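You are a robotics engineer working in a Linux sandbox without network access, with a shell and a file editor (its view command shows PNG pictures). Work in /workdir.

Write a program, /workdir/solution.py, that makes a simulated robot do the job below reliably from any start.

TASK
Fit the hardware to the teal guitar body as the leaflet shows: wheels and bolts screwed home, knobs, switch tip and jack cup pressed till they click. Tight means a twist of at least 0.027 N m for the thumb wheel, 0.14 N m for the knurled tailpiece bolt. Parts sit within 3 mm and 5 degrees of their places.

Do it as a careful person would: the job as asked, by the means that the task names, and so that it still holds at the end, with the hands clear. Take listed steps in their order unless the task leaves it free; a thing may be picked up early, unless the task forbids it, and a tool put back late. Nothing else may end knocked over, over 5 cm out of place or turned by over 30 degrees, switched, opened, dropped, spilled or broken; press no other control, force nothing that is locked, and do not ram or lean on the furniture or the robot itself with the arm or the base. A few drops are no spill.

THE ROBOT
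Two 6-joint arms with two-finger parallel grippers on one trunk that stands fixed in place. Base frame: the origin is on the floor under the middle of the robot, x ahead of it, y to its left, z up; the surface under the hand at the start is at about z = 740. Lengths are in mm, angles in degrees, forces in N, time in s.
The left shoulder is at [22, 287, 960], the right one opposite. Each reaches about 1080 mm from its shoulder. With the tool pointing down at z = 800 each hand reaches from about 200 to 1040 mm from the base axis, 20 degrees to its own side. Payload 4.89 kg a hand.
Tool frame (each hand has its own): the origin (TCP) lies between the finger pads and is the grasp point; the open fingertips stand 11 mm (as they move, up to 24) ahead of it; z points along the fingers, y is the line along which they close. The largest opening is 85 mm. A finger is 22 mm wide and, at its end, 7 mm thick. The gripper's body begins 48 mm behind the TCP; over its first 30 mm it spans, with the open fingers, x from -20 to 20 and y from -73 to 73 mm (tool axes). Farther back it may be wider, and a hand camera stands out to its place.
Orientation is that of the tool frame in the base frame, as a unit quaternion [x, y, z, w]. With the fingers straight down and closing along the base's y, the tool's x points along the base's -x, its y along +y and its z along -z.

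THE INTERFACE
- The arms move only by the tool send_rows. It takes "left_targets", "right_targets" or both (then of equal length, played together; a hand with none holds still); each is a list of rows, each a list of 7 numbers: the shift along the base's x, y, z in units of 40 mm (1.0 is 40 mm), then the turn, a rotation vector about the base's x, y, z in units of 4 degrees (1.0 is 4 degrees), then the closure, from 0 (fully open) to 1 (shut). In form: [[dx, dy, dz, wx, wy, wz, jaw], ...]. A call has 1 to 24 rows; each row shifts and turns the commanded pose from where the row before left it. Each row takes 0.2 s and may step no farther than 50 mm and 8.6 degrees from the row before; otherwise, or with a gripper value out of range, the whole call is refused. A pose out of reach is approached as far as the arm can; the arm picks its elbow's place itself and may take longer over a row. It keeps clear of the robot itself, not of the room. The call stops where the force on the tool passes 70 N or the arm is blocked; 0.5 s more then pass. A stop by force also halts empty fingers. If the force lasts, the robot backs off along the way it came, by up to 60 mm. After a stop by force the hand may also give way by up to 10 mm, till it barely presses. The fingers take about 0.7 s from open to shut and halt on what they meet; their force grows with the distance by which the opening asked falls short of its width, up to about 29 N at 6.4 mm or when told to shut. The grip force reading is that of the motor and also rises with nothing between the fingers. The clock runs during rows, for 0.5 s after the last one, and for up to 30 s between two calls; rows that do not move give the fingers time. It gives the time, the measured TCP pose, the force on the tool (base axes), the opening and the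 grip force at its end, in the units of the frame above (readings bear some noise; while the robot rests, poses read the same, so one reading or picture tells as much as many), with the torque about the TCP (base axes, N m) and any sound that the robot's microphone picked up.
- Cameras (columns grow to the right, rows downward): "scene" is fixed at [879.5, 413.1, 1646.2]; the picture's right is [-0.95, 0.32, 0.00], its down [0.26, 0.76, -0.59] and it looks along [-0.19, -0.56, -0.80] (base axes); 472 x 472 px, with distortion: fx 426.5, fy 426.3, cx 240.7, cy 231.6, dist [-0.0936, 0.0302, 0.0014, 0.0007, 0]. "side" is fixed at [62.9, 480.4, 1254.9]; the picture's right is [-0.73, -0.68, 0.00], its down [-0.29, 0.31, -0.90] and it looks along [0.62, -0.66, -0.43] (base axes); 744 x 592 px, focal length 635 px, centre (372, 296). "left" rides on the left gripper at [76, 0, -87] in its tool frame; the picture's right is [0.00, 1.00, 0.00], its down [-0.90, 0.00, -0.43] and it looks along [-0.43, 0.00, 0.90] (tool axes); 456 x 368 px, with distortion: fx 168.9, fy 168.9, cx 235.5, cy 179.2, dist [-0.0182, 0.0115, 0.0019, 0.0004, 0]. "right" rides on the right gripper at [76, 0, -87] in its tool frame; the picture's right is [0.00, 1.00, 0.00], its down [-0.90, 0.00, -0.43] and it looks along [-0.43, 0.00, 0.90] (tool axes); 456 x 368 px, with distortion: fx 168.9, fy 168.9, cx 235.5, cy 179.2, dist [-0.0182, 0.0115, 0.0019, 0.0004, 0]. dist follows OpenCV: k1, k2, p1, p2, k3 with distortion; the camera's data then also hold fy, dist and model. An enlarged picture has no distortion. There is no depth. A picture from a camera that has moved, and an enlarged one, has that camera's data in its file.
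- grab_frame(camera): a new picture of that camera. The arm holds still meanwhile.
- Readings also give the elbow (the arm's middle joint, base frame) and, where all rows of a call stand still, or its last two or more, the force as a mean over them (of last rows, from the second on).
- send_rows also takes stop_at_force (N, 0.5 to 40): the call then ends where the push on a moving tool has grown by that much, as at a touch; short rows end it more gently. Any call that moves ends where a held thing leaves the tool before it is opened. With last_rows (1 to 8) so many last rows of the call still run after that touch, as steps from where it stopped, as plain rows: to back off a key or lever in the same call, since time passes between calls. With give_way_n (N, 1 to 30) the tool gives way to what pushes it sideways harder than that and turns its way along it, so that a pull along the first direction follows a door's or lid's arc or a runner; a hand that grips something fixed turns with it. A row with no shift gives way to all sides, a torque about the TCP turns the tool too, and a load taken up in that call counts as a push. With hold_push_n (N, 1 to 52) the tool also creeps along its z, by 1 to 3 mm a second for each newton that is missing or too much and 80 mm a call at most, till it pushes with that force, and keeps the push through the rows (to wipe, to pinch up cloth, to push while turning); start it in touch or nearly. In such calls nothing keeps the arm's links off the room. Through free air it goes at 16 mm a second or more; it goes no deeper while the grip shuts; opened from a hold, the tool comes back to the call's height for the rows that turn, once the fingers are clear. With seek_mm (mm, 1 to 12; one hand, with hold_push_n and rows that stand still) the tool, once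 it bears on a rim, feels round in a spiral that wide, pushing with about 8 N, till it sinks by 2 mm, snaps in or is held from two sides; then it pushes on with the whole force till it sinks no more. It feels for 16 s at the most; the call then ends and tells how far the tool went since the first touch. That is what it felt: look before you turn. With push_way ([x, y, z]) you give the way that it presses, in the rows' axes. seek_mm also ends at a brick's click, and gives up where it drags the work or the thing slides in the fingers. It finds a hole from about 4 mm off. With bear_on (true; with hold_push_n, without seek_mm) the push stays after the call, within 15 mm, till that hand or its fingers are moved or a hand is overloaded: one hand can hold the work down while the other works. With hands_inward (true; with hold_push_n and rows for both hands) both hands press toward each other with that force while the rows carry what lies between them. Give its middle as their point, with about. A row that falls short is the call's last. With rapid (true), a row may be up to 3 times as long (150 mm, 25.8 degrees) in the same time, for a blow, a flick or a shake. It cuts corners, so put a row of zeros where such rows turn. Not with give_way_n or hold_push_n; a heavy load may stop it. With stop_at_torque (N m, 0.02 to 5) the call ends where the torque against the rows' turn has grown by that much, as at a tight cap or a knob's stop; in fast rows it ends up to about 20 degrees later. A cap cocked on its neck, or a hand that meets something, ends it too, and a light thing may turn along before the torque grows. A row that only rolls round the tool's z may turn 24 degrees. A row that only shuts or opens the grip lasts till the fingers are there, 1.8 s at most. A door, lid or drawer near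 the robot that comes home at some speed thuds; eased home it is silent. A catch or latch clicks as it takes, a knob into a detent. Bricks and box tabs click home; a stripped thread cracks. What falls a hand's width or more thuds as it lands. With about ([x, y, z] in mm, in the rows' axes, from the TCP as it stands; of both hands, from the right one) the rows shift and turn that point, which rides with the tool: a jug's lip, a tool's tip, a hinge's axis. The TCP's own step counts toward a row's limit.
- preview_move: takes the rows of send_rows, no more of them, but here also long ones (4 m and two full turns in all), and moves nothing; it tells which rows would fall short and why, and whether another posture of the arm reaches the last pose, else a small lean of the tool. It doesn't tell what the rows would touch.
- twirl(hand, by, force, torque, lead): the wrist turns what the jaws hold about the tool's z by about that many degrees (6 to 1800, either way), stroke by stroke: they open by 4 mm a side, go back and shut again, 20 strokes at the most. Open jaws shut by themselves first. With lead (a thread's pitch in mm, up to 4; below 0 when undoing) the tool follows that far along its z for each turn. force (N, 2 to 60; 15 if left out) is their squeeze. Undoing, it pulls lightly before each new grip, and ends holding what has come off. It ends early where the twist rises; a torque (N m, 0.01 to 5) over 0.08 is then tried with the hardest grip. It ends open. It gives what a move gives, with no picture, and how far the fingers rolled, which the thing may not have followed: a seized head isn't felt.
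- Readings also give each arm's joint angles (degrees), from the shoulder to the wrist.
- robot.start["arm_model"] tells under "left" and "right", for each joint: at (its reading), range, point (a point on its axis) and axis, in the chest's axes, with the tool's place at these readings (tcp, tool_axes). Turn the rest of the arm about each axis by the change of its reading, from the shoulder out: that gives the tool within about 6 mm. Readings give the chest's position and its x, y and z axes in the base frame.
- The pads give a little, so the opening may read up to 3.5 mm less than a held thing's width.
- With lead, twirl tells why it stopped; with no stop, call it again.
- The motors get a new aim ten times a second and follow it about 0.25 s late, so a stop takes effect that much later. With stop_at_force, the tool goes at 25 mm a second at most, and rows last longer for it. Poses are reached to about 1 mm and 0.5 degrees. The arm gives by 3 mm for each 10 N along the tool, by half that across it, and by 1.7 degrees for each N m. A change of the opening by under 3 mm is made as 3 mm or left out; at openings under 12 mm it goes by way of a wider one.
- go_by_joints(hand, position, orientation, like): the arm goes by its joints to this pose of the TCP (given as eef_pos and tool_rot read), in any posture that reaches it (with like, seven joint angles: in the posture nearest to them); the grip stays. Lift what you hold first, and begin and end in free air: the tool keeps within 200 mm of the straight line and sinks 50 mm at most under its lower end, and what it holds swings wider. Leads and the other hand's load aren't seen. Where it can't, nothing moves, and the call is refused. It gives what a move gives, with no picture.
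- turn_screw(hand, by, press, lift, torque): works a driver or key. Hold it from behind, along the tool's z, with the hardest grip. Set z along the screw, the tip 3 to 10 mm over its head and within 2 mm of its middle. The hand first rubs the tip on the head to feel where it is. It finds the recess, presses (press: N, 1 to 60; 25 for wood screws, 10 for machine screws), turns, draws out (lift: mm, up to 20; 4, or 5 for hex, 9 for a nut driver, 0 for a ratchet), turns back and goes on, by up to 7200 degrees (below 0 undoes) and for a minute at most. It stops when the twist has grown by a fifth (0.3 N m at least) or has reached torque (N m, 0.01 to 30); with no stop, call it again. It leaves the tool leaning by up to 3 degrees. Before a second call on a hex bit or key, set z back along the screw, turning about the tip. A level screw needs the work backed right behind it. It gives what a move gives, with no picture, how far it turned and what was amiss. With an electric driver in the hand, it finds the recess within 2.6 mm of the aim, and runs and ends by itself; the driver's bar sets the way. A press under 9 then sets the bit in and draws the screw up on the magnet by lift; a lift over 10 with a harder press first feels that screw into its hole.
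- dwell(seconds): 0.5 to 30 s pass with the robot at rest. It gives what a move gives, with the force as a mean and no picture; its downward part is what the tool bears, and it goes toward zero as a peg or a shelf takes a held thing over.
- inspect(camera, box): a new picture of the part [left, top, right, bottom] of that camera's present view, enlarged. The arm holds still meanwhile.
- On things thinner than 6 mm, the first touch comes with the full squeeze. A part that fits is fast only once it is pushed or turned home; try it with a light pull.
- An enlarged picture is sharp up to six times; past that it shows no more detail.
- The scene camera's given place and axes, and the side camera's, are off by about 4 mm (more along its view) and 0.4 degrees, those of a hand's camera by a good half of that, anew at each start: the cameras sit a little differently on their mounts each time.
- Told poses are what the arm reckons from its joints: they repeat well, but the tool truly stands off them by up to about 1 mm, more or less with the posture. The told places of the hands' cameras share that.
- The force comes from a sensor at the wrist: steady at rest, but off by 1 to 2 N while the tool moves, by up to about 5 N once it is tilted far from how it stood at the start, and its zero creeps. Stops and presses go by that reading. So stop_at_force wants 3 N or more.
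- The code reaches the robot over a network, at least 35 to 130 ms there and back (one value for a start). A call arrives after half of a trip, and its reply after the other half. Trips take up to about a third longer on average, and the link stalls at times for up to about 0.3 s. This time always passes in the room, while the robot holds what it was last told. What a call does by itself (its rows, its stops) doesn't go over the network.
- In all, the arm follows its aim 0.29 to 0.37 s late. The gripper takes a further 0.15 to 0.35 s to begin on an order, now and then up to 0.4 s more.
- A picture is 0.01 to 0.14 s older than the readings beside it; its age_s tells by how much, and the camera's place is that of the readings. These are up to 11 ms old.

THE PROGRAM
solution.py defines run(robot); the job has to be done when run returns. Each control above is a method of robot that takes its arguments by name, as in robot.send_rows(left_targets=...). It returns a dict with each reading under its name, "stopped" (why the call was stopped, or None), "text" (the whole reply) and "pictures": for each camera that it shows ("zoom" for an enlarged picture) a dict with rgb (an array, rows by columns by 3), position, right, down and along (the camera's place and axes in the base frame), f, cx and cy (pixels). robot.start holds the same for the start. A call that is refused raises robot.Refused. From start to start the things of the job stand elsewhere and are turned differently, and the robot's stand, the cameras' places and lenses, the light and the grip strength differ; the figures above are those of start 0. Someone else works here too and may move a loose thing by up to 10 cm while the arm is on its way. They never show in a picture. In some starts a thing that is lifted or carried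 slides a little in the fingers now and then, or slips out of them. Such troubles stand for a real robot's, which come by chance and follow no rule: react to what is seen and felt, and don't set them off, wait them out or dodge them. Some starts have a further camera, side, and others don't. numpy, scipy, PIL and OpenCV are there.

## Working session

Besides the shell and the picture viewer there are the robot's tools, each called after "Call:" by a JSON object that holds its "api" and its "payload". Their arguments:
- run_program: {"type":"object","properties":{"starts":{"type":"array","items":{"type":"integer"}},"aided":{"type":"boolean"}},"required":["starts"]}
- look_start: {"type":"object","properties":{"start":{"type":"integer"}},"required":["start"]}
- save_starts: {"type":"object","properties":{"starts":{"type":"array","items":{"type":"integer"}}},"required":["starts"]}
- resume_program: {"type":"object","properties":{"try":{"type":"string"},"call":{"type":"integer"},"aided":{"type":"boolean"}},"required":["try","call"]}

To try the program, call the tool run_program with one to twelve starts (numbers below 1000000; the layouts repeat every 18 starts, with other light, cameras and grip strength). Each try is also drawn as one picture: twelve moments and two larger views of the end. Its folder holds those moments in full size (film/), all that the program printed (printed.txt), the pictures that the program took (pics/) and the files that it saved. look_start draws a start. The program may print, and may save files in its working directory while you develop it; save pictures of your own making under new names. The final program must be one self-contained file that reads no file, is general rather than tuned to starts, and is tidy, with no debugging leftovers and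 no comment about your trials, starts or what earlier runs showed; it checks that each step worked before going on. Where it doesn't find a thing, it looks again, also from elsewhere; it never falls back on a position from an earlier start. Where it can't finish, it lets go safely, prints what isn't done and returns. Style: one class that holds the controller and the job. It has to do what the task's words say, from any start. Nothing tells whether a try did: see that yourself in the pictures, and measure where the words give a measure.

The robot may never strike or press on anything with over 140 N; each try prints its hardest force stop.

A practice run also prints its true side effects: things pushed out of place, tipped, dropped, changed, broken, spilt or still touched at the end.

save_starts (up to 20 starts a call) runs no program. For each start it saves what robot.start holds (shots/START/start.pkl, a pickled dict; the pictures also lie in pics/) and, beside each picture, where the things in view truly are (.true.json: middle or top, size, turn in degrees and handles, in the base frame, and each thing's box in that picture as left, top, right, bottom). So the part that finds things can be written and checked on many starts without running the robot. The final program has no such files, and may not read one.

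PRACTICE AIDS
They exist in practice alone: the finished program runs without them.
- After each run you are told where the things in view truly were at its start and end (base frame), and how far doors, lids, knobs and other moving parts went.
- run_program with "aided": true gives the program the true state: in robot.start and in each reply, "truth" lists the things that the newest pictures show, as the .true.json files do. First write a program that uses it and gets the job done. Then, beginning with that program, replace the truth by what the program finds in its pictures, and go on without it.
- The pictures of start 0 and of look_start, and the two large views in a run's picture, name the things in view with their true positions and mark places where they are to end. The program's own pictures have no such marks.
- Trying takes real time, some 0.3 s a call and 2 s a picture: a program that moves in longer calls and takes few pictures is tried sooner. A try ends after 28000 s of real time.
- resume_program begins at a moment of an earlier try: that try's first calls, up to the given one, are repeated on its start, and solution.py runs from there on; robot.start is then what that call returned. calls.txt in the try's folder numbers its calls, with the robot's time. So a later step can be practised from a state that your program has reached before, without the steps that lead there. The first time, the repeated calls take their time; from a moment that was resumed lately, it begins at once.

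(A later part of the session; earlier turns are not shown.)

```bash
cd /workdir; cat src/30_vision.py src/35_finding.py
```

```text
# ---------------------------------------------------------------- vision

COLOUR_WEIGHT = np.array([1.0, 1.5, 1.5])
EDGE_NOISE, EDGE_CLEAR = 0.5, 2.0


def camera_pose(picture):
    pose = frame(picture["position"])
    pose[:3, :3] = Rotation.from_matrix(np.transpose([picture[axis] for axis in ("right", "down", "along")])).as_matrix()
    return pose


def make_view(picture, pose, screens=(), terrain=None):
    """A picture with its camera, and what hides things in it: the half spaces of solids, and a height map."""
    rgb, focal, centre = picture["rgb"], picture["f"], np.array([picture["cx"], picture["cy"]])
    if picture.get("dist") is not None:
        rgb = cv2.undistort(rgb, np.array([[focal, 0, centre[0]], [0, focal, centre[1]], [0, 0, 1]]), np.array(picture["dist"]))
    lab = cv2.GaussianBlur(cv2.cvtColor(rgb.astype(np.float32) / 255, cv2.COLOR_RGB2Lab), (0, 0), 1.0)
    return SimpleNamespace(rgb=rgb, lab=lab, pose=pose, focal=focal, centre=centre, screens=list(screens),
                           terrain=terrain, size=np.array(rgb.shape[1::-1]), slopes=None)


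def project(view, points):
    local = (np.asarray(points, float) - view.pose[:3, 3]) @ view.pose[:3, :3]
    return local[..., :2] / np.maximum(local[..., 2:], 1.0) * view.focal + view.centre


def on_plane(view, pixels, height):
    """Where the rays of these pixels meet a level plane."""
    flat = (np.asarray(pixels, float) - view.centre) / view.focal
    rays = np.concatenate([flat, np.ones(flat.shape[:-1] + (1,))], axis=-1) @ view.pose[:3, :3].T
    return view.pose[:3, 3] + rays * (height - view.pose[2, 3]) / rays[..., 2:]


def sample(image, pixels):
    return cv2.remap(image, pixels.astype(np.float32), None, cv2.INTER_LINEAR, borderMode=cv2.BORDER_REPLICATE)


def in_sight(view, points):
    pixels = project(view, points)
    seen = np.all((pixels > 3) & (pixels < view.size - 4), axis=-1)
    for planes in view.screens:
        seen &= ~hidden(points, view.pose[:3, 3], planes, -0.6)
    if view.terrain is not None:
        rays = points + unit(view.pose[:3, 3] - points) * np.arange(2, 70, 3)[:, None, None]
        seen &= (rays[..., 2] > ground(view.terrain, rays) - 0.5).all(axis=0)
    return seen


def edges_in_view(view, model, pose):
    """The model's edge points that the view shows, with their pixels and their normals there."""
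    local, tangents = visible_edges(model, apply(inv(pose), view.pose[:3, 3]))
    seen = in_sight(view, apply(pose, local))
    local, tangents = local[seen], tangents[seen]
    pixels = project(view, apply(pose, local))
    along = unit(project(view, apply(pose, local + 0.01 * tangents)) - pixels)
    return local, pixels, np.c_[along[:, 1], -along[:, 0]]


def match_edges(view, pixels, normals, reach):
    """For each edge point, the offset (px) along its normal to the picture's edge, and how clear that is."""
    steps = np.arange(-reach - 1, reach + 1.01, 0.5)
    line = pixels[:, None] + normals[:, None] * steps[None, :, None]
    along = normals[:, None, ::-1] * (-1.5, 1.5)
    before, middle, after = (sample(view.lab, line + k * along) for k in (-1, 0, 1))
    profile = (before + middle + after) / 3
    slope = norm((profile[:, 2:] - profile[:, :-2]) * COLOUR_WEIGHT, axis=2)
    askew = norm((after - before) * COLOUR_WEIGHT, axis=2)[:, 2:-2] / 3
    left, peak, right, steps = slope[:, :-2], slope[:, 1:-1], slope[:, 2:], steps[2:-2]
    excess = np.maximum(peak - askew - EDGE_NOISE, 0)
    clarity = np.where((peak >= left) & (peak > right), excess / (excess + EDGE_CLEAR), 0)
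    best = np.arange(len(pixels)), np.argmax(clarity * np.exp(-0.7 * (steps / reach) ** 2), axis=1)
    bend = np.minimum(left[best] - 2 * peak[best] + right[best], -1e-6)
    return steps[best[1]] + np.clip(0.25 * (left[best] - right[best]) / bend, -0.5, 0.5), clarity[best]


def traced(view, model, pose):
    """The model's edge points, the pixels where they show, and the normals there, weighted by clarity."""
    points, pixels, normals = edges_in_view(view, model, pose)
    offsets, clarity = match_edges(view, pixels, normals, 2)
    return points, pixels + normals * offsets[:, None], normals * clarity[:, None]


def edge_scores(views, model, pose):
    """How well the pictures bear out each of the model's edge points at this pose, from 0 to 1."""
    scores = []
    for view in views:
        _, pixels, normals = edges_in_view(view, model, pose)
        if len(pixels):
            offsets, clarity = match_edges(view, pixels, normals, 2)
            scores += list(np.minimum(clarity * 1.5, 1) * np.exp(-0.5 * (offsets / 1.3) ** 2))
    return np.array(scores)


def support(views, model, pose):
    scores = edge_scores(views, model, pose)
    return scores.sum() / max(len(scores), 15)


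def refine(views, model, pose, spread, reaches=(6, 4, 3, 2, 2)):
    """Fits the model's edges to the pictures'. spread: the pose's play in level axes through its middle."""
    axes = upright(apply(pose, model.points.mean(axis=0)), heading(pose[:3, 1]) - 90)
    start, change = inv(axes) @ pose, np.zeros(6)
    free = np.flatnonzero(spread)
    prior = np.diag(1 / np.asarray(spread, float)[free] ** 2)
    for reach in reaches:
        rows, offsets, clarity = [], [], []
        for view in views:
            local, pixels, normals = edges_in_view(view, model, pose)
            if len(local):
                nudged = [axes @ frame(*(change + 0.01 * np.eye(6)[k]).reshape(2, 3)) @ start for k in free]
                rows.append(np.transpose([((project(view, apply(other, local)) - pixels) * normals).sum(axis=1) * 100
                                          for other in nudged]))
                for collected, found in zip((offsets, clarity), match_edges(view, pixels, normals, reach)):
                    collected.append(found)
        if not rows:
            break
        rows, offsets, clarity = np.vstack(rows), np.concatenate(offsets), np.concatenate(clarity)
        step = np.zeros(len(free))
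        for _ in range(5):
            weights = 0.3 * clarity / (1 + ((offsets - rows @ step) / (0.35 * reach)) ** 2) ** 2
            step = np.linalg.solve(rows.T * weights @ rows + prior, rows.T * weights @ offsets - prior @ change[free])
        change[free] += step
        pose = axes @ frame(*change.reshape(2, 3)) @ start
    return pose


def edge_maps(view):
    """Clarity of the picture's edges for each of twelve directions."""
    if view.slopes is None:
        across, down = (cv2.Sobel(view.lab, cv2.CV_32F, *order, scale=1 / 8) * COLOUR_WEIGHT.astype(np.float32)
                        for order in ((1, 0), (0, 1)))
        slopes = [norm(across * np.float32(np.cos(a)) + down * np.float32(np.sin(a)), axis=2)
                  for a in np.arange(12) * np.pi / 12]
        excess = [np.maximum(slopes[k] - 1.5 * slopes[k - 6] - EDGE_NOISE, 0) for k in range(12)]
        view.slopes = np.array([cv2.dilate(e / (e + EDGE_CLEAR), np.ones((2, 2))) for e in excess])
    return view.slopes


def scan(view, model, poses, radius, keep=4, each=4):
    """The most promising of these poses when slid by up to radius in their level plane."""
    maps, found = edge_maps(view), []
    for pose in poses:
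        _, pixels, normals = edges_in_view(view, model, pose)
        if len(pixels) < 15:
            continue
        thin = slice(None, None, len(pixels) // 160 + 1)
        bins = np.round(np.arctan2(normals[thin, 1], normals[thin, 0]) * 12 / np.pi).astype(int) % 12
        middle = project(view, pose[:3, 3])
        span = int(radius * view.focal / norm(pose[:3, 3] - view.pose[:3, 3])) + 1
        score = np.zeros((2 * span + 1, 2 * span + 1), np.float32)
        for k, (u, v) in zip(bins, np.round(pixels[thin]).astype(int)):
            top, left = max(span - v, 0), max(span - u, 0)
            patch = maps[k, max(v - span, 0):v + span + 1, max(u - span, 0):u + span + 1]
            score[top:top + patch.shape[0], left:left + patch.shape[1]] += patch
        for _ in range(min(keep, each)):
            v, u = np.unravel_index(score.argmax(), score.shape)
            place = on_plane(view, middle + (u - span, v - span), pose[2, 3])
            found.append((score[v, u] / len(bins), shifted(pose, place - pose[:3, 3])))
            cv2.circle(score, (int(u), int(v)), 4, 0, -1)
    return [pose for _, pose in sorted(found, key=lambda pair: -pair[0])[:keep]]


def locate(views, model, poses, radius, spread, keep=4):
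    """Best fit near the given poses, as (pose, support)."""
    fits = [refine(views, model, pose, spread) for pose in scan(views[0], model, poses, radius, keep)]
    return max(((pose, support(views, model, pose)) for pose in fits), key=lambda fit: fit[1], default=(poses[0], 0.0))


# ---------------------------------------------------------------- finding things

CELL = 4
FREE_PLAY = (3, 3, 2, 6, 6, 6)


def teal(lab):
    return (lab[..., 1] < -9) & (abs(lab[..., 2]) < -1.2 * lab[..., 1])


def plan_view(view, image, height):
    """The image laid out on the map at a height, in cells of CELL mm; zero where the view shows nothing."""
    places = grid(*(MAP_CORNER[k] + np.arange(0, MAP_SIZE[1 - k], CELL) for k in (0, 1)), [height])
    shows = in_sight(view, places)
    columns = MAP_SIZE[1] // CELL
    return sample(image.astype(np.float32), project(view, places).reshape(-1, columns, 2)) * shows.reshape(-1, columns)


def match_patches(plan, patches, height, yaws):
    """Pose and score at which weighted outlines, given as (corners, weight), best cover a plan view."""
    half = int(max(norm(corners, axis=1).max() for corners, _ in patches) / CELL) + 1
    fits = []
    for yaw in yaws:
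        pattern = np.zeros((2 * half + 1, 2 * half + 1), np.float32)
        for corners, weight in patches:
            corners = np.dot(corners, upright((0, 0, 0), yaw)[:2, :2].T) / CELL + half
            cv2.fillPoly(pattern, [np.round(corners * 16).astype(np.int32)], weight, shift=4)
        _, score, _, at = cv2.minMaxLoc(cv2.filter2D(plan, -1, pattern / abs(pattern).sum(), borderType=cv2.BORDER_CONSTANT))
        fits.append((upright((*(MAP_CORNER + np.multiply(at, CELL)), height), yaw), score))
    return max(fits, key=lambda fit: fit[1])


def rough_body(view):
    """Pose of the body from its colour and outline, and how well they match."""
    corners = np.array(BODY_OUTLINE, float)
    middle = corners.mean(axis=0)
    plan = plan_view(view, teal(view.lab) * 2 - 1, TABLE + BODY_HEIGHT)
    pose, score = match_patches(plan, [((corners - middle) * 1.2, -1), (corners - middle, 1)], TABLE + BODY_HEIGHT, range(0, 360, 4))
    return pose @ frame((*-middle, 0)), score


def mosaic(views, point, half, cell=0.6):
    """Joins pictures taken from one place into a view straight down on a square round a point."""
    pose = frame(views[0].pose[:3, 3], (180, 0, 0))
    local, size = apply(inv(pose), point), int(2 * half / cell)
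    picture = {"f": local[2] / cell, "cx": size / 2 - local[0] / cell, "cy": size / 2 - local[1] / cell,
               "rgb": np.zeros((size, size, 3), np.uint8)}
    places = on_plane(make_view(picture, pose), grid(np.arange(size), np.arange(size)), point[2]).reshape(size, size, 3)
    total, weights = 0, 0
    for view in views:
        pixels = project(view, places)
        weight = np.clip(np.minimum(pixels, view.size - 1 - pixels).min(axis=-1, keepdims=True), 0.01, 30)
        total, weights = total + weight * sample(view.rgb, pixels), weights + weight
    picture["rgb"] = np.round(total / weights).astype(np.uint8)
    return make_view(picture, pose, views[0].screens)


def woodness(yellow):
    """From 1 where a picture's yellowness is the table's to -1 where it is grey or white."""
    return np.clip(5 * (yellow / np.percentile(yellow, 87) - 0.57), -1, 1)


def find_leaflet(view, beyond):
    """Pose of the leaflet, which stands beyond some x, and how well it matches."""
    paper = -woodness(view.lab[..., 2] / (view.lab[..., 0] + 16))
    paper[(paper > 0) & (view.lab[..., 0] < 0.7 * np.percentile(view.lab[..., 0], 70))] = 0
    patches = [(box(12, 208, 13), 1), (box(12, 210, -13), -1)]
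    patches += [(box(12, 18, 13, side * y), weight) for side in (-1, 1) for y, weight in ((192, 3), (236, -3))]
    plan = plan_view(view, paper, TABLE)
    plan[:, :int((beyond - MAP_CORNER[0]) / CELL)] = 0
    return match_patches(plan, patches, TABLE, range(-40, 41, 2))


def find_table_end(view, middle):
    """The y at which the table ends to the right of a point, and how clear that edge is."""
    column, row = ((middle[:2] - MAP_CORNER) / CELL).astype(int)
    profile = plan_view(view, woodness(view.lab[..., 2]), TABLE)[:row, column - 35:column + 45].mean(axis=1)
    steps = np.convolve(profile, np.repeat([0.1, -0.1], 5), "valid")
    return MAP_CORNER[1] + CELL * (steps.argmax() + 4.5), steps.max()


def tones(view):
    """Yellowness and lightness of each pixel, as shares of the wood's."""
    tone = view.lab[..., 2] / (view.lab[..., 0] + 16)
    wood = tone > min(0.2, np.percentile(tone, 98))
    return tone / np.median(tone[wood]), view.lab[..., 0] / np.median(view.lab[..., 0][wood])


def silhouette(view, model, pose):
    mask = np.zeros(view.size[::-1], np.uint8)
    for core, profile in model.solids:
        points = apply(pose, np.vstack([ring(core, radius, height, 3)[0] for radius, height, _ in profile]))
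        cv2.fillConvexPoly(mask, cv2.convexHull(np.round(project(view, points)).astype(np.int32)), 1)
    return mask


def stencil(mask):
    """Weights that compare a silhouette with a band round it."""
    band = cv2.dilate(mask, np.ones((13, 13))) - cv2.dilate(mask, np.ones((3, 3)))
    return (mask / max(mask.sum(), 1) - band / max(band.sum(), 1)).astype(np.float32)


def resting(model, tilt, yaw, slope=0):
    """Pose of a part that touches a level face, with its middle over the origin. A long part tilts about its length."""
    turn = (tilt, 0, 0) if model.long else (0, tilt, 0)
    pose = upright((0, 0, 0), yaw) @ frame(turn=(0, slope, 0)) @ frame(turn=turn) @ frame(-UP * model.height / 2)
    return raised(pose, -apply(pose, model.points)[:, 2].min())


def attitudes(model, yaw):
    """Poses that cover the ways in which a fallen part can lie; a long one lies along about this yaw."""
    if model.long:
        return [resting(model, tilt, yaw + turn, slope) for tilt in range(0, 360, 18) for slope in range(-45, 46, 15) for turn in (-6, 0, 6)]
    tilts = {*model.rests, *range(0, 181 if len(model.rests) > 1 else 91, 15)}
    return [resting(model, tilt, yaw) for tilt in sorted(tilts) for yaw in (range(0, 360, 20) if tilt % 180 else [0])]


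def settled(terrain, model, pose):
    """The pose, raised or lowered till the part touches the terrain."""
    return raised(pose, -clearance(terrain, apply(pose, model.points)))


def blobs(view, likeness, model, tilt, count):
    """Pixels and yaws at which a resting part's silhouette best covers the pixels that are like it, with their scores."""
    below = frame((*view.pose[:2, 3], TABLE))
    half = int(view.focal * (max(model.radius, model.height) + 10) / (view.pose[2, 3] - TABLE))
    patch = SimpleNamespace(**{**vars(view), "centre": np.array([half, half]), "size": np.array([2 * half + 1] * 2)})
    yaws = range(0, 180, 10) if model.long or tilt % 180 else [0]
    scores = np.array([cv2.filter2D(likeness, -1, stencil(silhouette(patch, model, below @ resting(model, tilt, yaw))))
                       for yaw in yaws])
    best, found = scores.max(axis=0), []
    while len(found) < count and best.max() > 0.3:
        row, column = np.unravel_index(best.argmax(), best.shape)
        found.append(((column, row), yaws[scores[:, row, column].argmax()], best.max()))
        cv2.circle(best, (int(column), int(row)), half // 2, 0, -1)
    return found


def colour_fits(view, model, mask):
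    """Whether what a mask covers is orange just if the part is. The bridge, with its brass saddles, may be either."""
    hues = (tones(view)[0] + view.lab[..., 1] / 5)[cv2.erode(mask, np.ones((3, 3))) > 0]
    return len(hues) > 0 and (model is BRIDGE or (np.percentile(hues, 85) > 2.5) == (model is ORANGE_KNOB))


def overlap(one, other):
    """Whether the middle of either part lies within the other."""
    return any((planes @ inv(a.pose) @ b.pose @ (0, 0, b.model.height / 2, 1)).max() < 4
               for a, b in ((one, other), (other, one)) for planes in a.model.hulls)


def play(model, pose):
    """How far a loose part's pose is left free in a fit."""
    if min(abs(lean(pose) - tilt) for tilt in (0, *model.rests)) > 0.01:
        return FREE_PLAY
    return 3, 3, 0.7, 0, 0, 5 * (model.long or 1 < lean(pose) < 179)


def is_gone(view, model, pose):
    """Whether a view that should show a thing does not."""
    return in_sight(view, apply(pose, model.points)).all() and locate([view], model, [pose], 4, (3, 3, 1, 0, 0, 2), 2)[1] < 0.3


def fit_rests(views, model, pose):
    """For each way in which a part can rest near a pose, the pose that fits the views best."""
    terrain, spot = grown(views[0].terrain, -5), middle_of(model, pose)
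    for tilt in model.rests:
        yaws = range(0, 360, 20) if tilt % 180 else [0]
        if model.long:
            yaws = [heading(pose[:3, 0]) + end + turn for end in (0, 180) for turn in (-6, -3, 0, 3, 6)]
        poses = [settled(terrain, model, shifted(resting(model, tilt, yaw), spot)) for yaw in yaws]
        yield locate(views, model, poses, 12, play(model, poses[0]))[0]


def likeliest(views, model, poses):
    """Of the poses in which a part neither sinks in nor floats, the one with the most edges that show, and its support.

    A part is likelier to rest than to lean, above all where there is nothing to lean on.
    """
    low, high = (grown(views[0].terrain, margin) for margin in (-5, 3))

    def evidence(pose):
        points = apply(pose, model.points)
        if clearance(low, points) < -3 or clearance(high, points) > 6:
            return -np.inf
        level = ground(high, points).max() - ground(low, points).min() < 1
        odds = 1 if play(model, pose) != FREE_PLAY else 0.6 if level else 0.87
        return (edge_scores(views, model, pose) - 0.3).sum() * (odds + 0.05 * (lean(pose) < 45))

    best = max(poses, key=evidence)
    return best, support(views, model, best) * (evidence(best) > 0)


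def fit_fallen(top, views, model, poses):
    """Pose and support of a part in close views, given poses that fit the view from above at some height."""
    low, high = (grown(views[0].terrain, margin) for margin in (-5, 3))
    rays = [(middle_of(model, pose) - top.pose[:3, 3]) / (middle_of(model, pose) - top.pose[:3, 3])[2] for pose in poses]
    free = [shifted(pose, ray * height) for pose, ray in zip(poses, rays) for height in range(-48, 49, 3)]
    free = [pose for pose in free if clearance(low, points := apply(pose, model.points)) > -4 and clearance(high, points) < 4]
    fits = [refine([top, *views], model, pose, FREE_PLAY) for view in views for pose in scan(view, model, free, 3, 6, 1)]
    fits += [pose @ frame(UP * model.height, (180, 0, 0)) for pose in fits]
    fits = [refine(views, model, pose, FREE_PLAY, (4, 3, 2, 2)) for pose in fits]
    best = likeliest(views, model, fits + poses[:1])[0]
    return likeliest(views, model, [best, *fit_rests(views, model, best)])
```

```bash
cd /workdir; cat src/38_grasps.py src/40_motion.py
```

```text
# ---------------------------------------------------------------- grasps

def holds(part):
    """Where a part can be held: (frame at the top of the hold, width, depth, skew, shift along the fingers' width)."""
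    model, slope = part.model, lean(part.pose)
    if model.long:
        level = np.degrees(np.arctan2(-part.pose[2, 1], part.pose[2, 2]))
        roll = 90 * round(level / 90)
        width, tall = (model.height, model.width) if roll % 180 else (model.width, model.height)
        top = tall - model.height + model.hold
        variants = [(skew, 0, 0) for skew in range(-45, 46, 15)] + [(0, shift, 0) for shift in (-28, -14, 14, 28)]
        variants += [(0, shift, (level - roll) * share) for shift in (0, -20, 20) for share in (0.5, 1) if abs(level - roll) > 10]
        return [(part.pose @ frame(UP * model.height / 2, (roll + twist, 0, 0)) @ upright((shift, 0, top - tall / 2), flip + skew),
                 width, top - floor, abs(skew + twist), abs(shift))
                for flip in (0, 180) for skew, shift, twist in variants for floor in ([0.68 * top] if roll else model.floors)]
    yaws = heading(part.pose[:3, 2]) + np.array([0, 180]) if 10 < slope < 170 else range(-150, 151, 15)
    if 45 < slope < 135:
        return [(upright(apply(part.pose, UP * model.hold), yaw) @ frame((shift, 0, 0)), model.width, model.width / 2 - 1, 0, abs(shift))
                for yaw in yaws for shift in (0, -4, 4, -8, 8)]
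    return [(upright(apply(part.pose, UP * (model.hold if slope < 90 else floor)), yaw), model.width, model.hold - floor, 0, 0)
            for yaw in yaws for floor in model.floors]


def grasps(part):
    """Tool poses that take a part, each with a cost. A tilted finger holds it with its lower corner."""
    holdings = holds(part)
    deepest = max(depth for _, _, depth, _, _ in holdings)
    for base, width, depth, skew, shift in holdings:
        span = width / np.cos(np.radians(skew)) + 22 * np.tan(np.radians(skew))
        for tilt in range(-45, 56, 5) if not shift or part.model.long else range(-20, 21, 5):
            sine, cosine = abs(np.sin(np.radians(tilt))), np.cos(np.radians(tilt))
            edge = min(11, 0.5 * depth / max(sine, 1e-3))
            tool = base @ tool_pose((0, 0, 0), 0, tilt) @ frame((np.sign(tilt) * (11 - edge), 0,
                                                                 (depth - edge * sine) / cosine - fingertip(width)))
            yaw = wrap(heading(tool[:3, 1]) - 90)
            cost = 0.6 * (180 - lean(tool)) + 0.06 * abs(yaw) + 3 * skew + 1.5 * shift + 10 * (depth < deepest)
            yield SimpleNamespace(tool=tool, width=width, span=span, awry=skew or shift, cost=cost)


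def site_goals(model, site):
    """The poses in which a part may be let go on its site."""
    return [site @ upright(UP * model.release, yaw) for yaw in range(0, 360, 180 if model.long else 15)]


def alike(one, other, turn=15):
    return norm((one - other)[:3, 3]) < 15 and norm(turn_between(one, other)) < turn


# ---------------------------------------------------------------- the robot

HANDS = ("right", "left")
LIFT, ATTEMPTS = 45, 8
HUBS = [(0, -90), (-60, 0), (-100, 150)]


class Trouble(Exception):
    """A step that did not work."""


def leg(start, end, stride=48):
    """Poses of an eased move, a row apart; the wrist never turns through its back."""
    first, last = tool_angles(start), tool_angles(end)
    rows = max(norm(end[:3, 3] - start[:3, 3]) / stride, norm(last - first) / 8.2)
    steps = np.linspace(0, 1, int(1.35 * rows) + 2)[1:]
    poses = []
    for share in 0.4 * steps + 0.3 * (1 - np.cos(np.pi * steps)):
        yaw, tilt, side = first + share * (last - first)
        poses.append(upright(start[:3, 3] + share * (end - start)[:3, 3], yaw) @ frame(turn=(0, tilt, 0))
                     @ frame(turn=(side, 0, 0)) @ frame(turn=(0, 180, 0)))
    return poses


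def legs(way, stride=48):
    return [pose for start, end in zip(way, way[1:]) if not np.allclose(start, end, atol=0.01) for pose in leg(start, end, stride)]


def rolls(start, turn):
    """Poses, a row apart, of a roll about the tool's z."""
    return [start @ frame(turn=(0, 0, part)) for part in np.linspace(0, turn, int(abs(turn) / 22) + 2)[1:]]


def closure_for(opening):
    return float(np.clip(1 - opening / 85, 0, 1))


class Fitter:
    """The controller and the job."""

    def __init__(self, robot):
        self.robot, self.state = robot, robot.start
        self.aim = {hand: self.pose(hand) for hand in HANDS}
        self.closure = dict.fromkeys(HANDS, 0.0)
        self.mount = {hand: inv(self.pose(hand)) @ camera_pose(robot.start["pictures"][hand]) for hand in HANDS}
        self.mount_error = dict.fromkeys(HANDS, frame())
        self.calibrated = set()
        self.body = self.mat = self.tray = self.leaflet = None
        self.table_end = MAP_CORNER[1]
        self.loose, self.fitted, self.doubtful, self.failed = [], [], [], []
        self.hand, self.held, self.last_seen = None, None, None
        self.ready = self.clicked = False
        self.solved = {}

    # ---- moving

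    def pose(self, hand):
        pose = frame(self.state[hand + "_eef_pos"])
        pose[:3, :3] = Rotation.from_quat(self.state[hand + "_tool_rot"]).as_matrix()
        return pose

    def note(self, reply):
        self.state = reply
        self.clicked |= "snap" in reply["text"] or "click" in reply["text"]
        return reply["stopped"]

    def follow(self, hand, poses, still=0, **options):
        """Takes the tool through poses that lie a row apart; tells why it was stopped, if it was."""
        poses = [self.aim[hand]] + poses + (poses or [self.aim[hand]])[-1:] * still
        rows = [[*map(float, np.r_[(b - a)[:3, 3] / 40, turn_between(a, b) / 4]), self.closure[hand]]
                for a, b in zip(poses, poses[1:])]
        for k in range(0, len(rows), 24):
            if self.note(self.robot.send_rows(**{hand + "_targets": rows[k:k + 24]}, **options)):
                self.aim[hand] = self.pose(hand)
                return self.state["stopped"]
            self.aim[hand] = poses[:k + 25][-1]
        return None

    def move(self, hand, *targets, stride=48, still=0):
        """A move in free air. The aim is kept in step with the readings, whose scatter is averaged out."""
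        if stopped := self.follow(hand, legs([self.aim[hand], *targets], stride), still):
            raise Trouble(f"the arm was stopped ({stopped})")
        aim, pose = self.aim[hand], self.pose(hand)
        if still:
            shift, turn = (error * (1 if norm(error) > scatter else 0.35)
                           for error, scatter in (((pose - aim)[:3, 3], 1.4), (turn_between(aim, pose), 0.8)))
            self.debug("   off", (pose - aim)[:3, 3], turn_between(aim, pose))
            self.aim[hand] = frame(aim[:3, 3] + shift, turn) @ shifted(aim, -aim[:3, 3])

    def rise(self, height, stride=25, still=0):
        self.move(self.hand, raised(self.aim[self.hand], height), stride=stride, still=still)

    def sink(self, height, step, force):
        """Lowers the TCP straight to a height; tells whether it met something on the way."""
        hand, start = self.hand, self.aim[self.hand]
        drop = start[2, 3] - height
        depths = np.linspace(0, drop, int(abs(drop) / step) + 2)[1:]
        met = self.follow(hand, [raised(start, -depth) for depth in depths], stop_at_force=force)
        if met and "as was asked" in met:
            self.aim[hand] = raised(start, self.pose(hand)[2, 3] - start[2, 3])
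        return bool(met)

    def set_jaws(self, opening):
        self.closure[self.hand] = closure_for(opening)
        self.follow(self.hand, [], still=1)
        return self.state[self.hand + "_width"]

    # ---- keeping clear

    def faces(self):
        """Corners of the level faces above the table, the uppermost first."""
        faces = [(self.body, *face) for face in BODY_FACES] + [(self.tray, TRAY_OUTLINE, 0), (self.mat, MAT_OUTLINE, 0)]
        return [apply(pose, [(x, y, z) for x, y in corners]) for pose, corners, z in faces if pose is not None]

    def standing(self, without=None):
        """Poses and models of all that is known to stand on the table, the tray and the body."""
        things = [(part.pose, part.model) for part in self.loose if part is not without]
        things += [] if self.tray is None else [(self.tray, PEGS)]
        return things + [(self.body @ frame(at), model) for at, model in STUDS + self.fitted if self.body is not None]

    def terrain(self, without=None, margin=0):
        """Map of heights in cells of 1 mm: the things, with a margin round them, the leaflet and the walls."""
        terrain = grown(height_map(self.faces(), self.standing(without)), margin)
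        if self.leaflet is None:
            return terrain
        heights = np.maximum(terrain, height_map([], [(self.leaflet, LEAFLET)]))
        column, row = cells((self.leaflet[0, 3] + 210, self.table_end - 15))
        heights[:row] = heights[:, column:] = 2000
        return heights

    def reaches(self, hand, pose):
        """Whether the arm gets there, well inside its limits and clear of the wall at the table's end."""
        key = hand, pose.round(2).tobytes()
        if key not in self.solved:
            self.solved[key] = arm_solve(self.robot.start["arm_model"][hand], shifted(pose, -np.array(self.state["chest position"])))
        if self.solved[key] is None:
            return False
        angles, points = self.solved[key]
        return (angles[3] > 18 and abs(angles[6]) < 168 and 25 < abs(angles[5]) < 155
                and points[3:, 1].min() > self.table_end + 68)

    def route(self, hand, target, opening=None):
        """Corners of a clear way for the hand and what it holds, or None. Both ends are met from above."""
        start, width = self.aim[hand], self.state[hand + "_width"]
        terrain = self.terrain(self.held, 10)
        points = hand_points(min(width, opening or width), max(width, opening or width))
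        if self.held:
            points = np.vstack([points, apply(self.held.in_hand, self.held.model.points[::3])])

        def high(pose, height):
            return raised(pose, max(height - apply(pose, points)[:, 2].min(), 0))

        def over(pose, place):
            return shifted(pose, (*(place - pose[:3, 3])[:2], 0))

        ways = [[high(start, z), high(target, z)] for z in (TABLE + 55, TABLE + 85, TABLE + 130)]
        for at in HUBS if self.body is not None else ():
            hub = apply(self.body, (*at, 0))
            ways += [[first, over(first, hub), over(last, hub), last] for first, last in ways[1:3]]
        for way in ways:
            swept = np.vstack([apply(pose, points) for pose in legs(way, 12) or way])
            if clearance(terrain, swept) > 10 and all(self.reaches(hand, pose) for pose in legs(way)[1:]):
                return way + [target]
        return None

    def travel(self, hand, target, opening=None):
        """Brings a hand to a pose in free air, after the other one has made room; sets the jaws on the way."""
        if hand != self.hand:
            self.park(HANDS[1 - HANDS.index(hand)])
            self.hand = hand
        way = self.route(hand, target, opening)
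        if way is None:
            raise Trouble("there is no clear way")
        if opening is not None and abs(opening - self.state[hand + "_width"]) > 1.5:
            if not np.allclose(way[0], self.aim[hand]):
                self.move(hand, way[0])
            self.closure[hand] = closure_for(opening)
        self.move(hand, *way, stride=32 if self.held else 48, still=1)

    def park(self, hand):
        y = 420 if hand == "left" else -350 if self.leaflet is None else max(-480, self.table_end + 220)
        home = tool_pose((480 if hand == "left" else 400, y, 1000))
        if norm((home - self.aim[hand])[:3, 3]) > 20:
            self.move(hand, *self.route(hand, home) or [raised(self.aim[hand], 100)])

    # ---- looking

    def look(self, hand, points, margin, terrain=None):
        """Enlarged picture of some points and a margin (mm) round them."""
        lens, tool = self.robot.start["pictures"][hand], self.pose(hand)
        local = apply(inv(tool @ self.mount[hand] @ self.mount_error[hand]), np.atleast_2d(points))
        low, high = ((local[:, :2] + side * margin) / local[:, 2:] * lens["f"] + (lens["cx"], lens["cy"]) for side in (-1, 1))
        size = np.array(lens["rgb"].shape[1::-1])
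        extent = size * np.clip(((high.max(axis=0) - low.min(axis=0)) / size).max(), 1 / 6, 1) / 2
        middle = np.clip((high.max(axis=0) + low.min(axis=0)) / 2, extent, size - extent)
        picture = self.robot.inspect(camera=hand, box=[*map(float, np.r_[middle - extent, middle + extent])])["pictures"]["zoom"]
        camera = camera_pose(picture)
        camera[:3, 3] = tool[:3, 3] - camera[:3, :3] @ inv(self.mount[hand])[:3, 3]
        screens = [placed(planes, tool) for planes in finger_hulls(self.state[hand + "_width"])]
        return make_view(picture, camera @ self.mount_error[hand], screens, terrain)

    def viewpoint(self, point, distance, yaw, tilt=0, slant=15):
        """Tool pose whose camera sees a point from a distance, slant degrees off the tool's z."""
        pose = tool_pose(point, yaw, tilt)
        ray = np.array([-np.sin(np.radians(slant)), 0, np.cos(np.radians(slant))])
        return pose @ frame(-ray * distance - self.mount["right"][:3, 3])

    def calibrate(self, hand):
        """Finds how the hand's camera really sits by seeing the tailpiece holes from several sides."""
        sightings = []
        for yaws, distance in (((0, 20, -20), 320), ((0, 20, -20), 160), ((80, 60, 40), 160), ((-80, -60, -40), 160)):
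            poses = [self.viewpoint(self.body[:3, 3], distance, yaw, tilt, 25) for tilt in (0, -15, -25) for yaw in yaws]
            pose = next((pose for pose in poses if self.reaches(hand, pose) and self.route(hand, pose)), None)
            if pose is not None:
                self.travel(hand, pose, 85)
                view = self.look(hand, apply(self.body, HOLE_PAIR.points), 14)
                found, score = locate([view], HOLE_PAIR, [raised(self.body, z) for z in range(-9, 10, 2)], 14, (5, 5, 6, 0, 0, 2))
                self.debug('holes', (found - self.body)[:3, 3], score, view=view, fits=[(HOLE_PAIR, found)])
                if score > 0.5:
                    sightings.append((view, *traced(view, HOLE_PAIR, found)))
        if len(sightings) < 3:
            raise Trouble("the tailpiece holes are not to be seen")

        def misfit(x):
            errors = [x[:6] / (2, 2, 4, 0.2, 0.2, 0.2)]
            for view, points, pixels, normals in sightings:
                moved = SimpleNamespace(**{**vars(view), "pose": view.pose @ frame(x[:3], x[3:6])})
                body = self.body @ upright((*x[6:8], 0), x[8])
                errors.append(((project(moved, apply(body, points)) - pixels) * normals).sum(axis=1))
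            return np.concatenate(errors)

        x = least_squares(misfit, np.zeros(9), loss="soft_l1").x
        self.debug("calibrate", hand, len(sightings), x, np.std(misfit(x)))
        self.mount_error[hand] = self.mount_error[hand] @ frame(x[:3], x[3:6])
        self.body = self.body @ upright((*x[6:8], 0), x[8])
        self.calibrated.add(hand)
```

```bash
cd /workdir; cat src/45_survey.py
```

```text
    # ---- surveying

    def overlook(self, point, distance, yaws=(0, -45, 45, -90, 90)):
        """Brings a hand's camera over a point."""
        hands = sorted(HANDS, key=lambda hand: abs(point[1] - (250 if hand == "left" else -350)) - 150 * (hand == self.hand))
        for tilt, yaw, hand in itertools.product((0, -10, -20, -30), yaws, [self.hand] if self.held else hands):
            pose = self.viewpoint(point, distance, yaw, tilt, 7)
            if self.reaches(hand, pose) and self.route(hand, pose):
                self.travel(hand, pose, None if self.held else 85)
                return
        raise Trouble("there is no place to look from")

    def top_view(self, point, half):
        tiles = [apply(frame(point), grid((0, x), (0, y), [0])) for x in (-half, half) for y in (-half, half)]
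        return mosaic([self.look(self.hand, tile, 6) for tile in tiles], point, half)

    def glimpse_body(self):
        """Finds the body roughly with any camera, with the arms moved aside if they hide it."""
        pictures = self.robot.start["pictures"]
        for _ in range(2):
            pose, score = max((rough_body(make_view(picture, camera_pose(picture))) for picture in pictures.values()),
                              key=lambda fit: fit[1])
            self.debug("glimpse", pose[:2, 3], heading(pose[:3, 0]), score)
            if score > 0.5:
                self.body = pose
                return
            for hand in HANDS:
                self.park(hand)
            pictures = {camera: self.robot.grab_frame(camera=camera)["pictures"][camera] for camera in pictures}
        raise Trouble("the body is not to be seen")

    def find_body(self):
        """Measures the body's pose from above."""
        model = assembly(STUDS + self.fitted, BODY_MARKS)
        for yaws in ((0, 20, -20), (40, 0), (-40, 0)):
            middle = apply(self.body, BODY_MIDDLE)
            self.overlook(middle, 400, yaws)
            view = self.look(self.hand, middle, 240)
            rough, cover = rough_body(view)
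            poses = [swivelled(rough, BODY_MIDDLE, yaw) for yaw in range(-4, 5)]
            pose, score = locate([view], model, poses, 16, (8, 8, 3, 0, 0, 2))
            self.debug("body", (pose - self.body)[:3, 3], heading(pose[:3, 0]), cover, score, view=view)
            if cover > 0.4:
                self.body = upright((*pose[:2, 3], TABLE + BODY_HEIGHT), heading(pose[:3, 0]))
                if score > 0.5:
                    return
        raise Trouble("the body is not to be seen")

    def find_bounds(self):
        """Finds the leaflet and the table's end, to keep clear of them."""
        middle = apply(self.body, BODY_MIDDLE)
        for yaws in ((0, 20, -20), (30, 0), (-30, 0)):
            self.overlook(middle, 400, yaws)
            self.set_jaws(0)
            view = self.look(self.hand, middle, 2000)
            (leaflet, score), (end, clarity) = find_leaflet(view, middle[0] + 170), find_table_end(view, middle)
            self.debug("bounds", leaflet[:2, 3], heading(leaflet[:3, 0]), score, end, clarity, view=view)
            if min(score, clarity) > 0.4:
                self.leaflet, self.table_end = leaflet, end
                return
        raise Trouble("the leaflet or the table's end is not to be seen")

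    def find_tray(self, view, point):
        """Looks for the tray, and tells its two ends apart by the parts on it."""
        poses = [upright((*point[:2], TABLE + TRAY_HEIGHT), yaw) for yaw in range(0, 180, 3)]
        pose, score = locate([view], TRAY, poses, 110, (5, 5, 2, 0, 0, 3))
        ends = [upright((*pose[:2, 3], TABLE + TRAY_HEIGHT), heading(pose[:3, 0]) + turn) for turn in (0, 180)]
        self.debug("tray", pose[:2, 3], heading(pose[:3, 0]), score)
        if score > 0.55 and self.tray is not None:
            self.tray = min(ends, key=lambda end: norm(turn_between(self.tray, end)))
        elif score > 0.55:
            seated = [sum(locate([view], model, [end @ seat], 3, play(model, seat), 1)[1] > 0.6 for model, seat in TRAY_SEATS)
                      for end in ends]
            self.tray = ends[np.argmax(seated)] if max(seated) > 1 else None

    def missing(self, model):
        return model.count - sum(part.model is model for part in self.loose) - sum(other is model for _, other in self.fitted)

    def is_new(self, part):
        return self.missing(part.model) and not any(overlap(part, other) for other in self.loose)

    def enter(self, part):
        if self.is_new(part):
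            self.loose.append(part)
            self.debug("enter", part.model.name, middle_of(part.model, part.pose), lean(part.pose), part.score)

    def rest_place(self, view, pixel, height):
        """The spot under a point that shows at a pixel, at some height over the face that it rests on."""
        for corners in self.faces():
            point = on_plane(view, pixel, corners[0, 2] + height)
            if cv2.pointPolygonTest(corners[:, :2].astype(np.float32), tuple(point[:2]), False) > 0:
                return point - UP * height
        return on_plane(view, pixel, TABLE + height) - UP * height

    def likenesses(self, view):
        """For each missing kind of part, how far each pixel may belong to one: no wood, no teal and no known thing."""
        tone, light = tones(view)
        foreign = np.clip((abs(tone - 1.05) - 0.25) / 0.2, 0, 1) * ~teal(view.lab)
        foreign = cv2.morphologyEx(foreign, cv2.MORPH_CLOSE, np.ones((5, 5)))
        for pose, model in self.standing() + [(self.leaflet, LEAFLET)]:
            foreign *= 1 - cv2.dilate(silhouette(view, model, pose), np.ones((3, 3)))
        return [(model, foreign if model is BLACK_KNOB else foreign * np.clip((light - 0.4) / 0.15, 0, 1))
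                for model in HARDWARE if self.missing(model)]

    def spots(self, view, likeness, model, tilt):
        """Places, yaws and scores at which a part may rest at a tilt."""
        height = middle_of(model, resting(model, tilt, 0))[2]
        found = [(self.rest_place(view, pixel, height), yaw, score) for pixel, yaw, score in blobs(view, likeness, model, tilt, model.count + 2)]
        return [spot for spot in found if spot[0][1] > self.table_end]

    def trials(self, view, likeness, model):
        """Groups of poses worth fitting for a part, each as (poses, radius, handicap)."""
        for rank, tilt in enumerate(model.rests[:1] if model.long else model.rests):
            turns = range(-8, 9, 4) if model.long else (-20, 0, 20, 160, 180, 200) if tilt % 180 else [0]
            for spot, yaw, _ in self.spots(view, likeness, model, tilt):
                yield [shifted(resting(model, tilt, yaw + turn), spot) for turn in turns], 7, 0.15 * rank
        for poses in LEANING_WHEELS if model is WHEEL and self.tray is not None else ():
            yield [self.tray @ pose for pose in poses], 2, -0.1

    def candidates(self, view):
        """Missing parts that a view from above seems to show, scored by their edges and their colour."""
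        for model, likeness in self.likenesses(view):
            for poses, radius, handicap in self.trials(view, likeness, model):
                pose, score = locate([view], model, poses, radius, play(model, poses[0]), 2)
                mask = silhouette(view, model, pose)
                if score > 0.45 and in_sight(view, apply(pose, model.points)).mean() > 0.9 and colour_fits(view, model, mask):
                    yield SimpleNamespace(model=model, pose=pose, score=score + (stencil(mask) * likeness).sum() - handicap)

    def look_down(self, place):
        """A view from above on a place. The tray is looked for in it, if it is unknown or has moved."""
        point = np.array([*place[:2], TABLE])
        self.overlook(point, 420)
        view = self.top_view(point, 205)
        self.debug("survey", point, view=view)
        if self.tray is None or is_gone(view, TRAY, self.tray):
            self.find_tray(view, point)
        return view

    def survey(self, places):
        """Looks down on some places and enters the parts that plainly show there."""
        views = []
        for place in places:
            with suppress(Trouble):
                views.append(self.look_down(apply(self.body, (*place, 0))))
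        for view, (model, seat) in itertools.product(views, TRAY_SEATS if self.tray is not None else ()):
            pose, score = locate([view], model, [self.tray @ seat], 3, play(model, seat), 2)
            if score > 0.6 and norm((pose - self.tray @ seat)[:2, 3]) < 3:
                self.enter(SimpleNamespace(model=model, pose=pose, score=score))
        for least in (1.35, 1.05):
            for part in sorted((part for view in views for part in self.candidates(view)), key=lambda part: -part.score):
                if part.score > least:
                    self.enter(part)

    def suspects(self, view):
        """Missing parts that a view from above may show in any attitude, each with its other likely poses."""
        terrain = self.terrain()
        for model, likeness in self.likenesses(view):
            spots = sorted((spot for tilt in model.rests for spot in self.spots(view, likeness, model, tilt)), key=lambda spot: -spot[2])
            spots = [spot for k, spot in enumerate(spots) if all(norm(spot[0] - other[0]) > 12 for other in spots[:k])]
            for spot, yaw, _ in spots[:3]:
                poses = [shifted(pose, spot) for pose in attitudes(model, yaw)]
                poses += [on_top for pose in poses if 4 < ((on_top := settled(terrain, model, pose)) - pose)[2, 3] < 50]
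                poses = scan(view, model, poses, 9, 30, 1)
                pose, score = locate([view], model, poses[:8], 1, FREE_PLAY, 6) if poses else (None, 0)
                if score > 0.35 and colour_fits(view, model, mask := silhouette(view, model, pose)):
                    yield SimpleNamespace(model=model, pose=pose, others=poses, score=score + (stencil(mask) * likeness).sum())

    def side_views(self, point, margin):
        """Two close views of a point, from sides that lie well apart."""
        views, terrain = [], self.terrain()
        for tilt, yaw in itertools.product((0, -15, 15, 30), (-60, 60, 0, -120, 120, -90, 90, -30, 30)):
            pose = self.viewpoint(point, 215, yaw, tilt, 22)
            ray = unit(apply(pose, self.mount[self.hand][:3, 3]) - point)
            if (len(views) < 2 and all(ray @ unit(view.pose[:3, 3] - point) < 0.85 for view in views)
                    and self.reaches(self.hand, pose) and self.route(self.hand, pose)):
                self.travel(self.hand, pose, 85)
                views.append(self.look(self.hand, point, margin, terrain))
        if not views:
            raise Trouble("there is no place to look from")
        return views

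    def examine(self, part, top):
        """Finds from close by how a suspected part lies, and adds to its score; that falls to 0 if it is no such part."""
        model = part.model
        views = self.side_views(middle_of(model, part.pose), model.radius + model.height / 2 + 18)
        part.pose, score = fit_fallen(top, views, model, [part.pose] + part.others)
        self.debug("examine", model.name, middle_of(model, part.pose), lean(part.pose), score, part.score, views=views, fits=[(model, part.pose)])
        part.score = (part.score + score) * (score > model.clear)

    def doubts(self, part):
        return sum(other.model is part.model and overlap(part, other) for other in self.doubtful)

    def search(self, place):
        """Looks down on a place for the parts that have gone missing, however they lie."""
        view = self.look_down(place)
        self.loose = [part for part in self.loose if not is_gone(view, part.model, part.pose)]
        for part in sorted(self.suspects(view), key=lambda part: -part.score):
            if part.score > 0.75 and self.doubts(part) < 2 and self.is_new(part):
                self.examine(part, view)
                if part.score > 1.85:
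                    self.enter(part)
                else:
                    self.doubtful.append(part)

    def find(self, model, site):
        """A loose part of a kind; those that are missing are looked for, first where one was last seen."""
        places = [apply(self.body, (*at, 0)) for at in LOOKOUTS + MORE_LOOKOUTS]
        if self.last_seen is not None:
            places = sorted(places + [self.last_seen], key=lambda place: norm((place - self.last_seen)[:2]))
        while places and self.missing(model):
            with suppress(Trouble):
                self.search(places.pop(0))
        for part in sorted(self.doubtful, key=lambda part: -part.score):
            if part.model is model and part.score and not any(other.model is model for other in self.loose):
                self.enter(part)
        parts = [part for part in self.loose if part.model is model]
        if not parts:
            self.doubtful = []
            raise Trouble("it is nowhere to be seen")
        return min(parts, key=lambda part: norm((part.pose - site)[:2, 3]))
```

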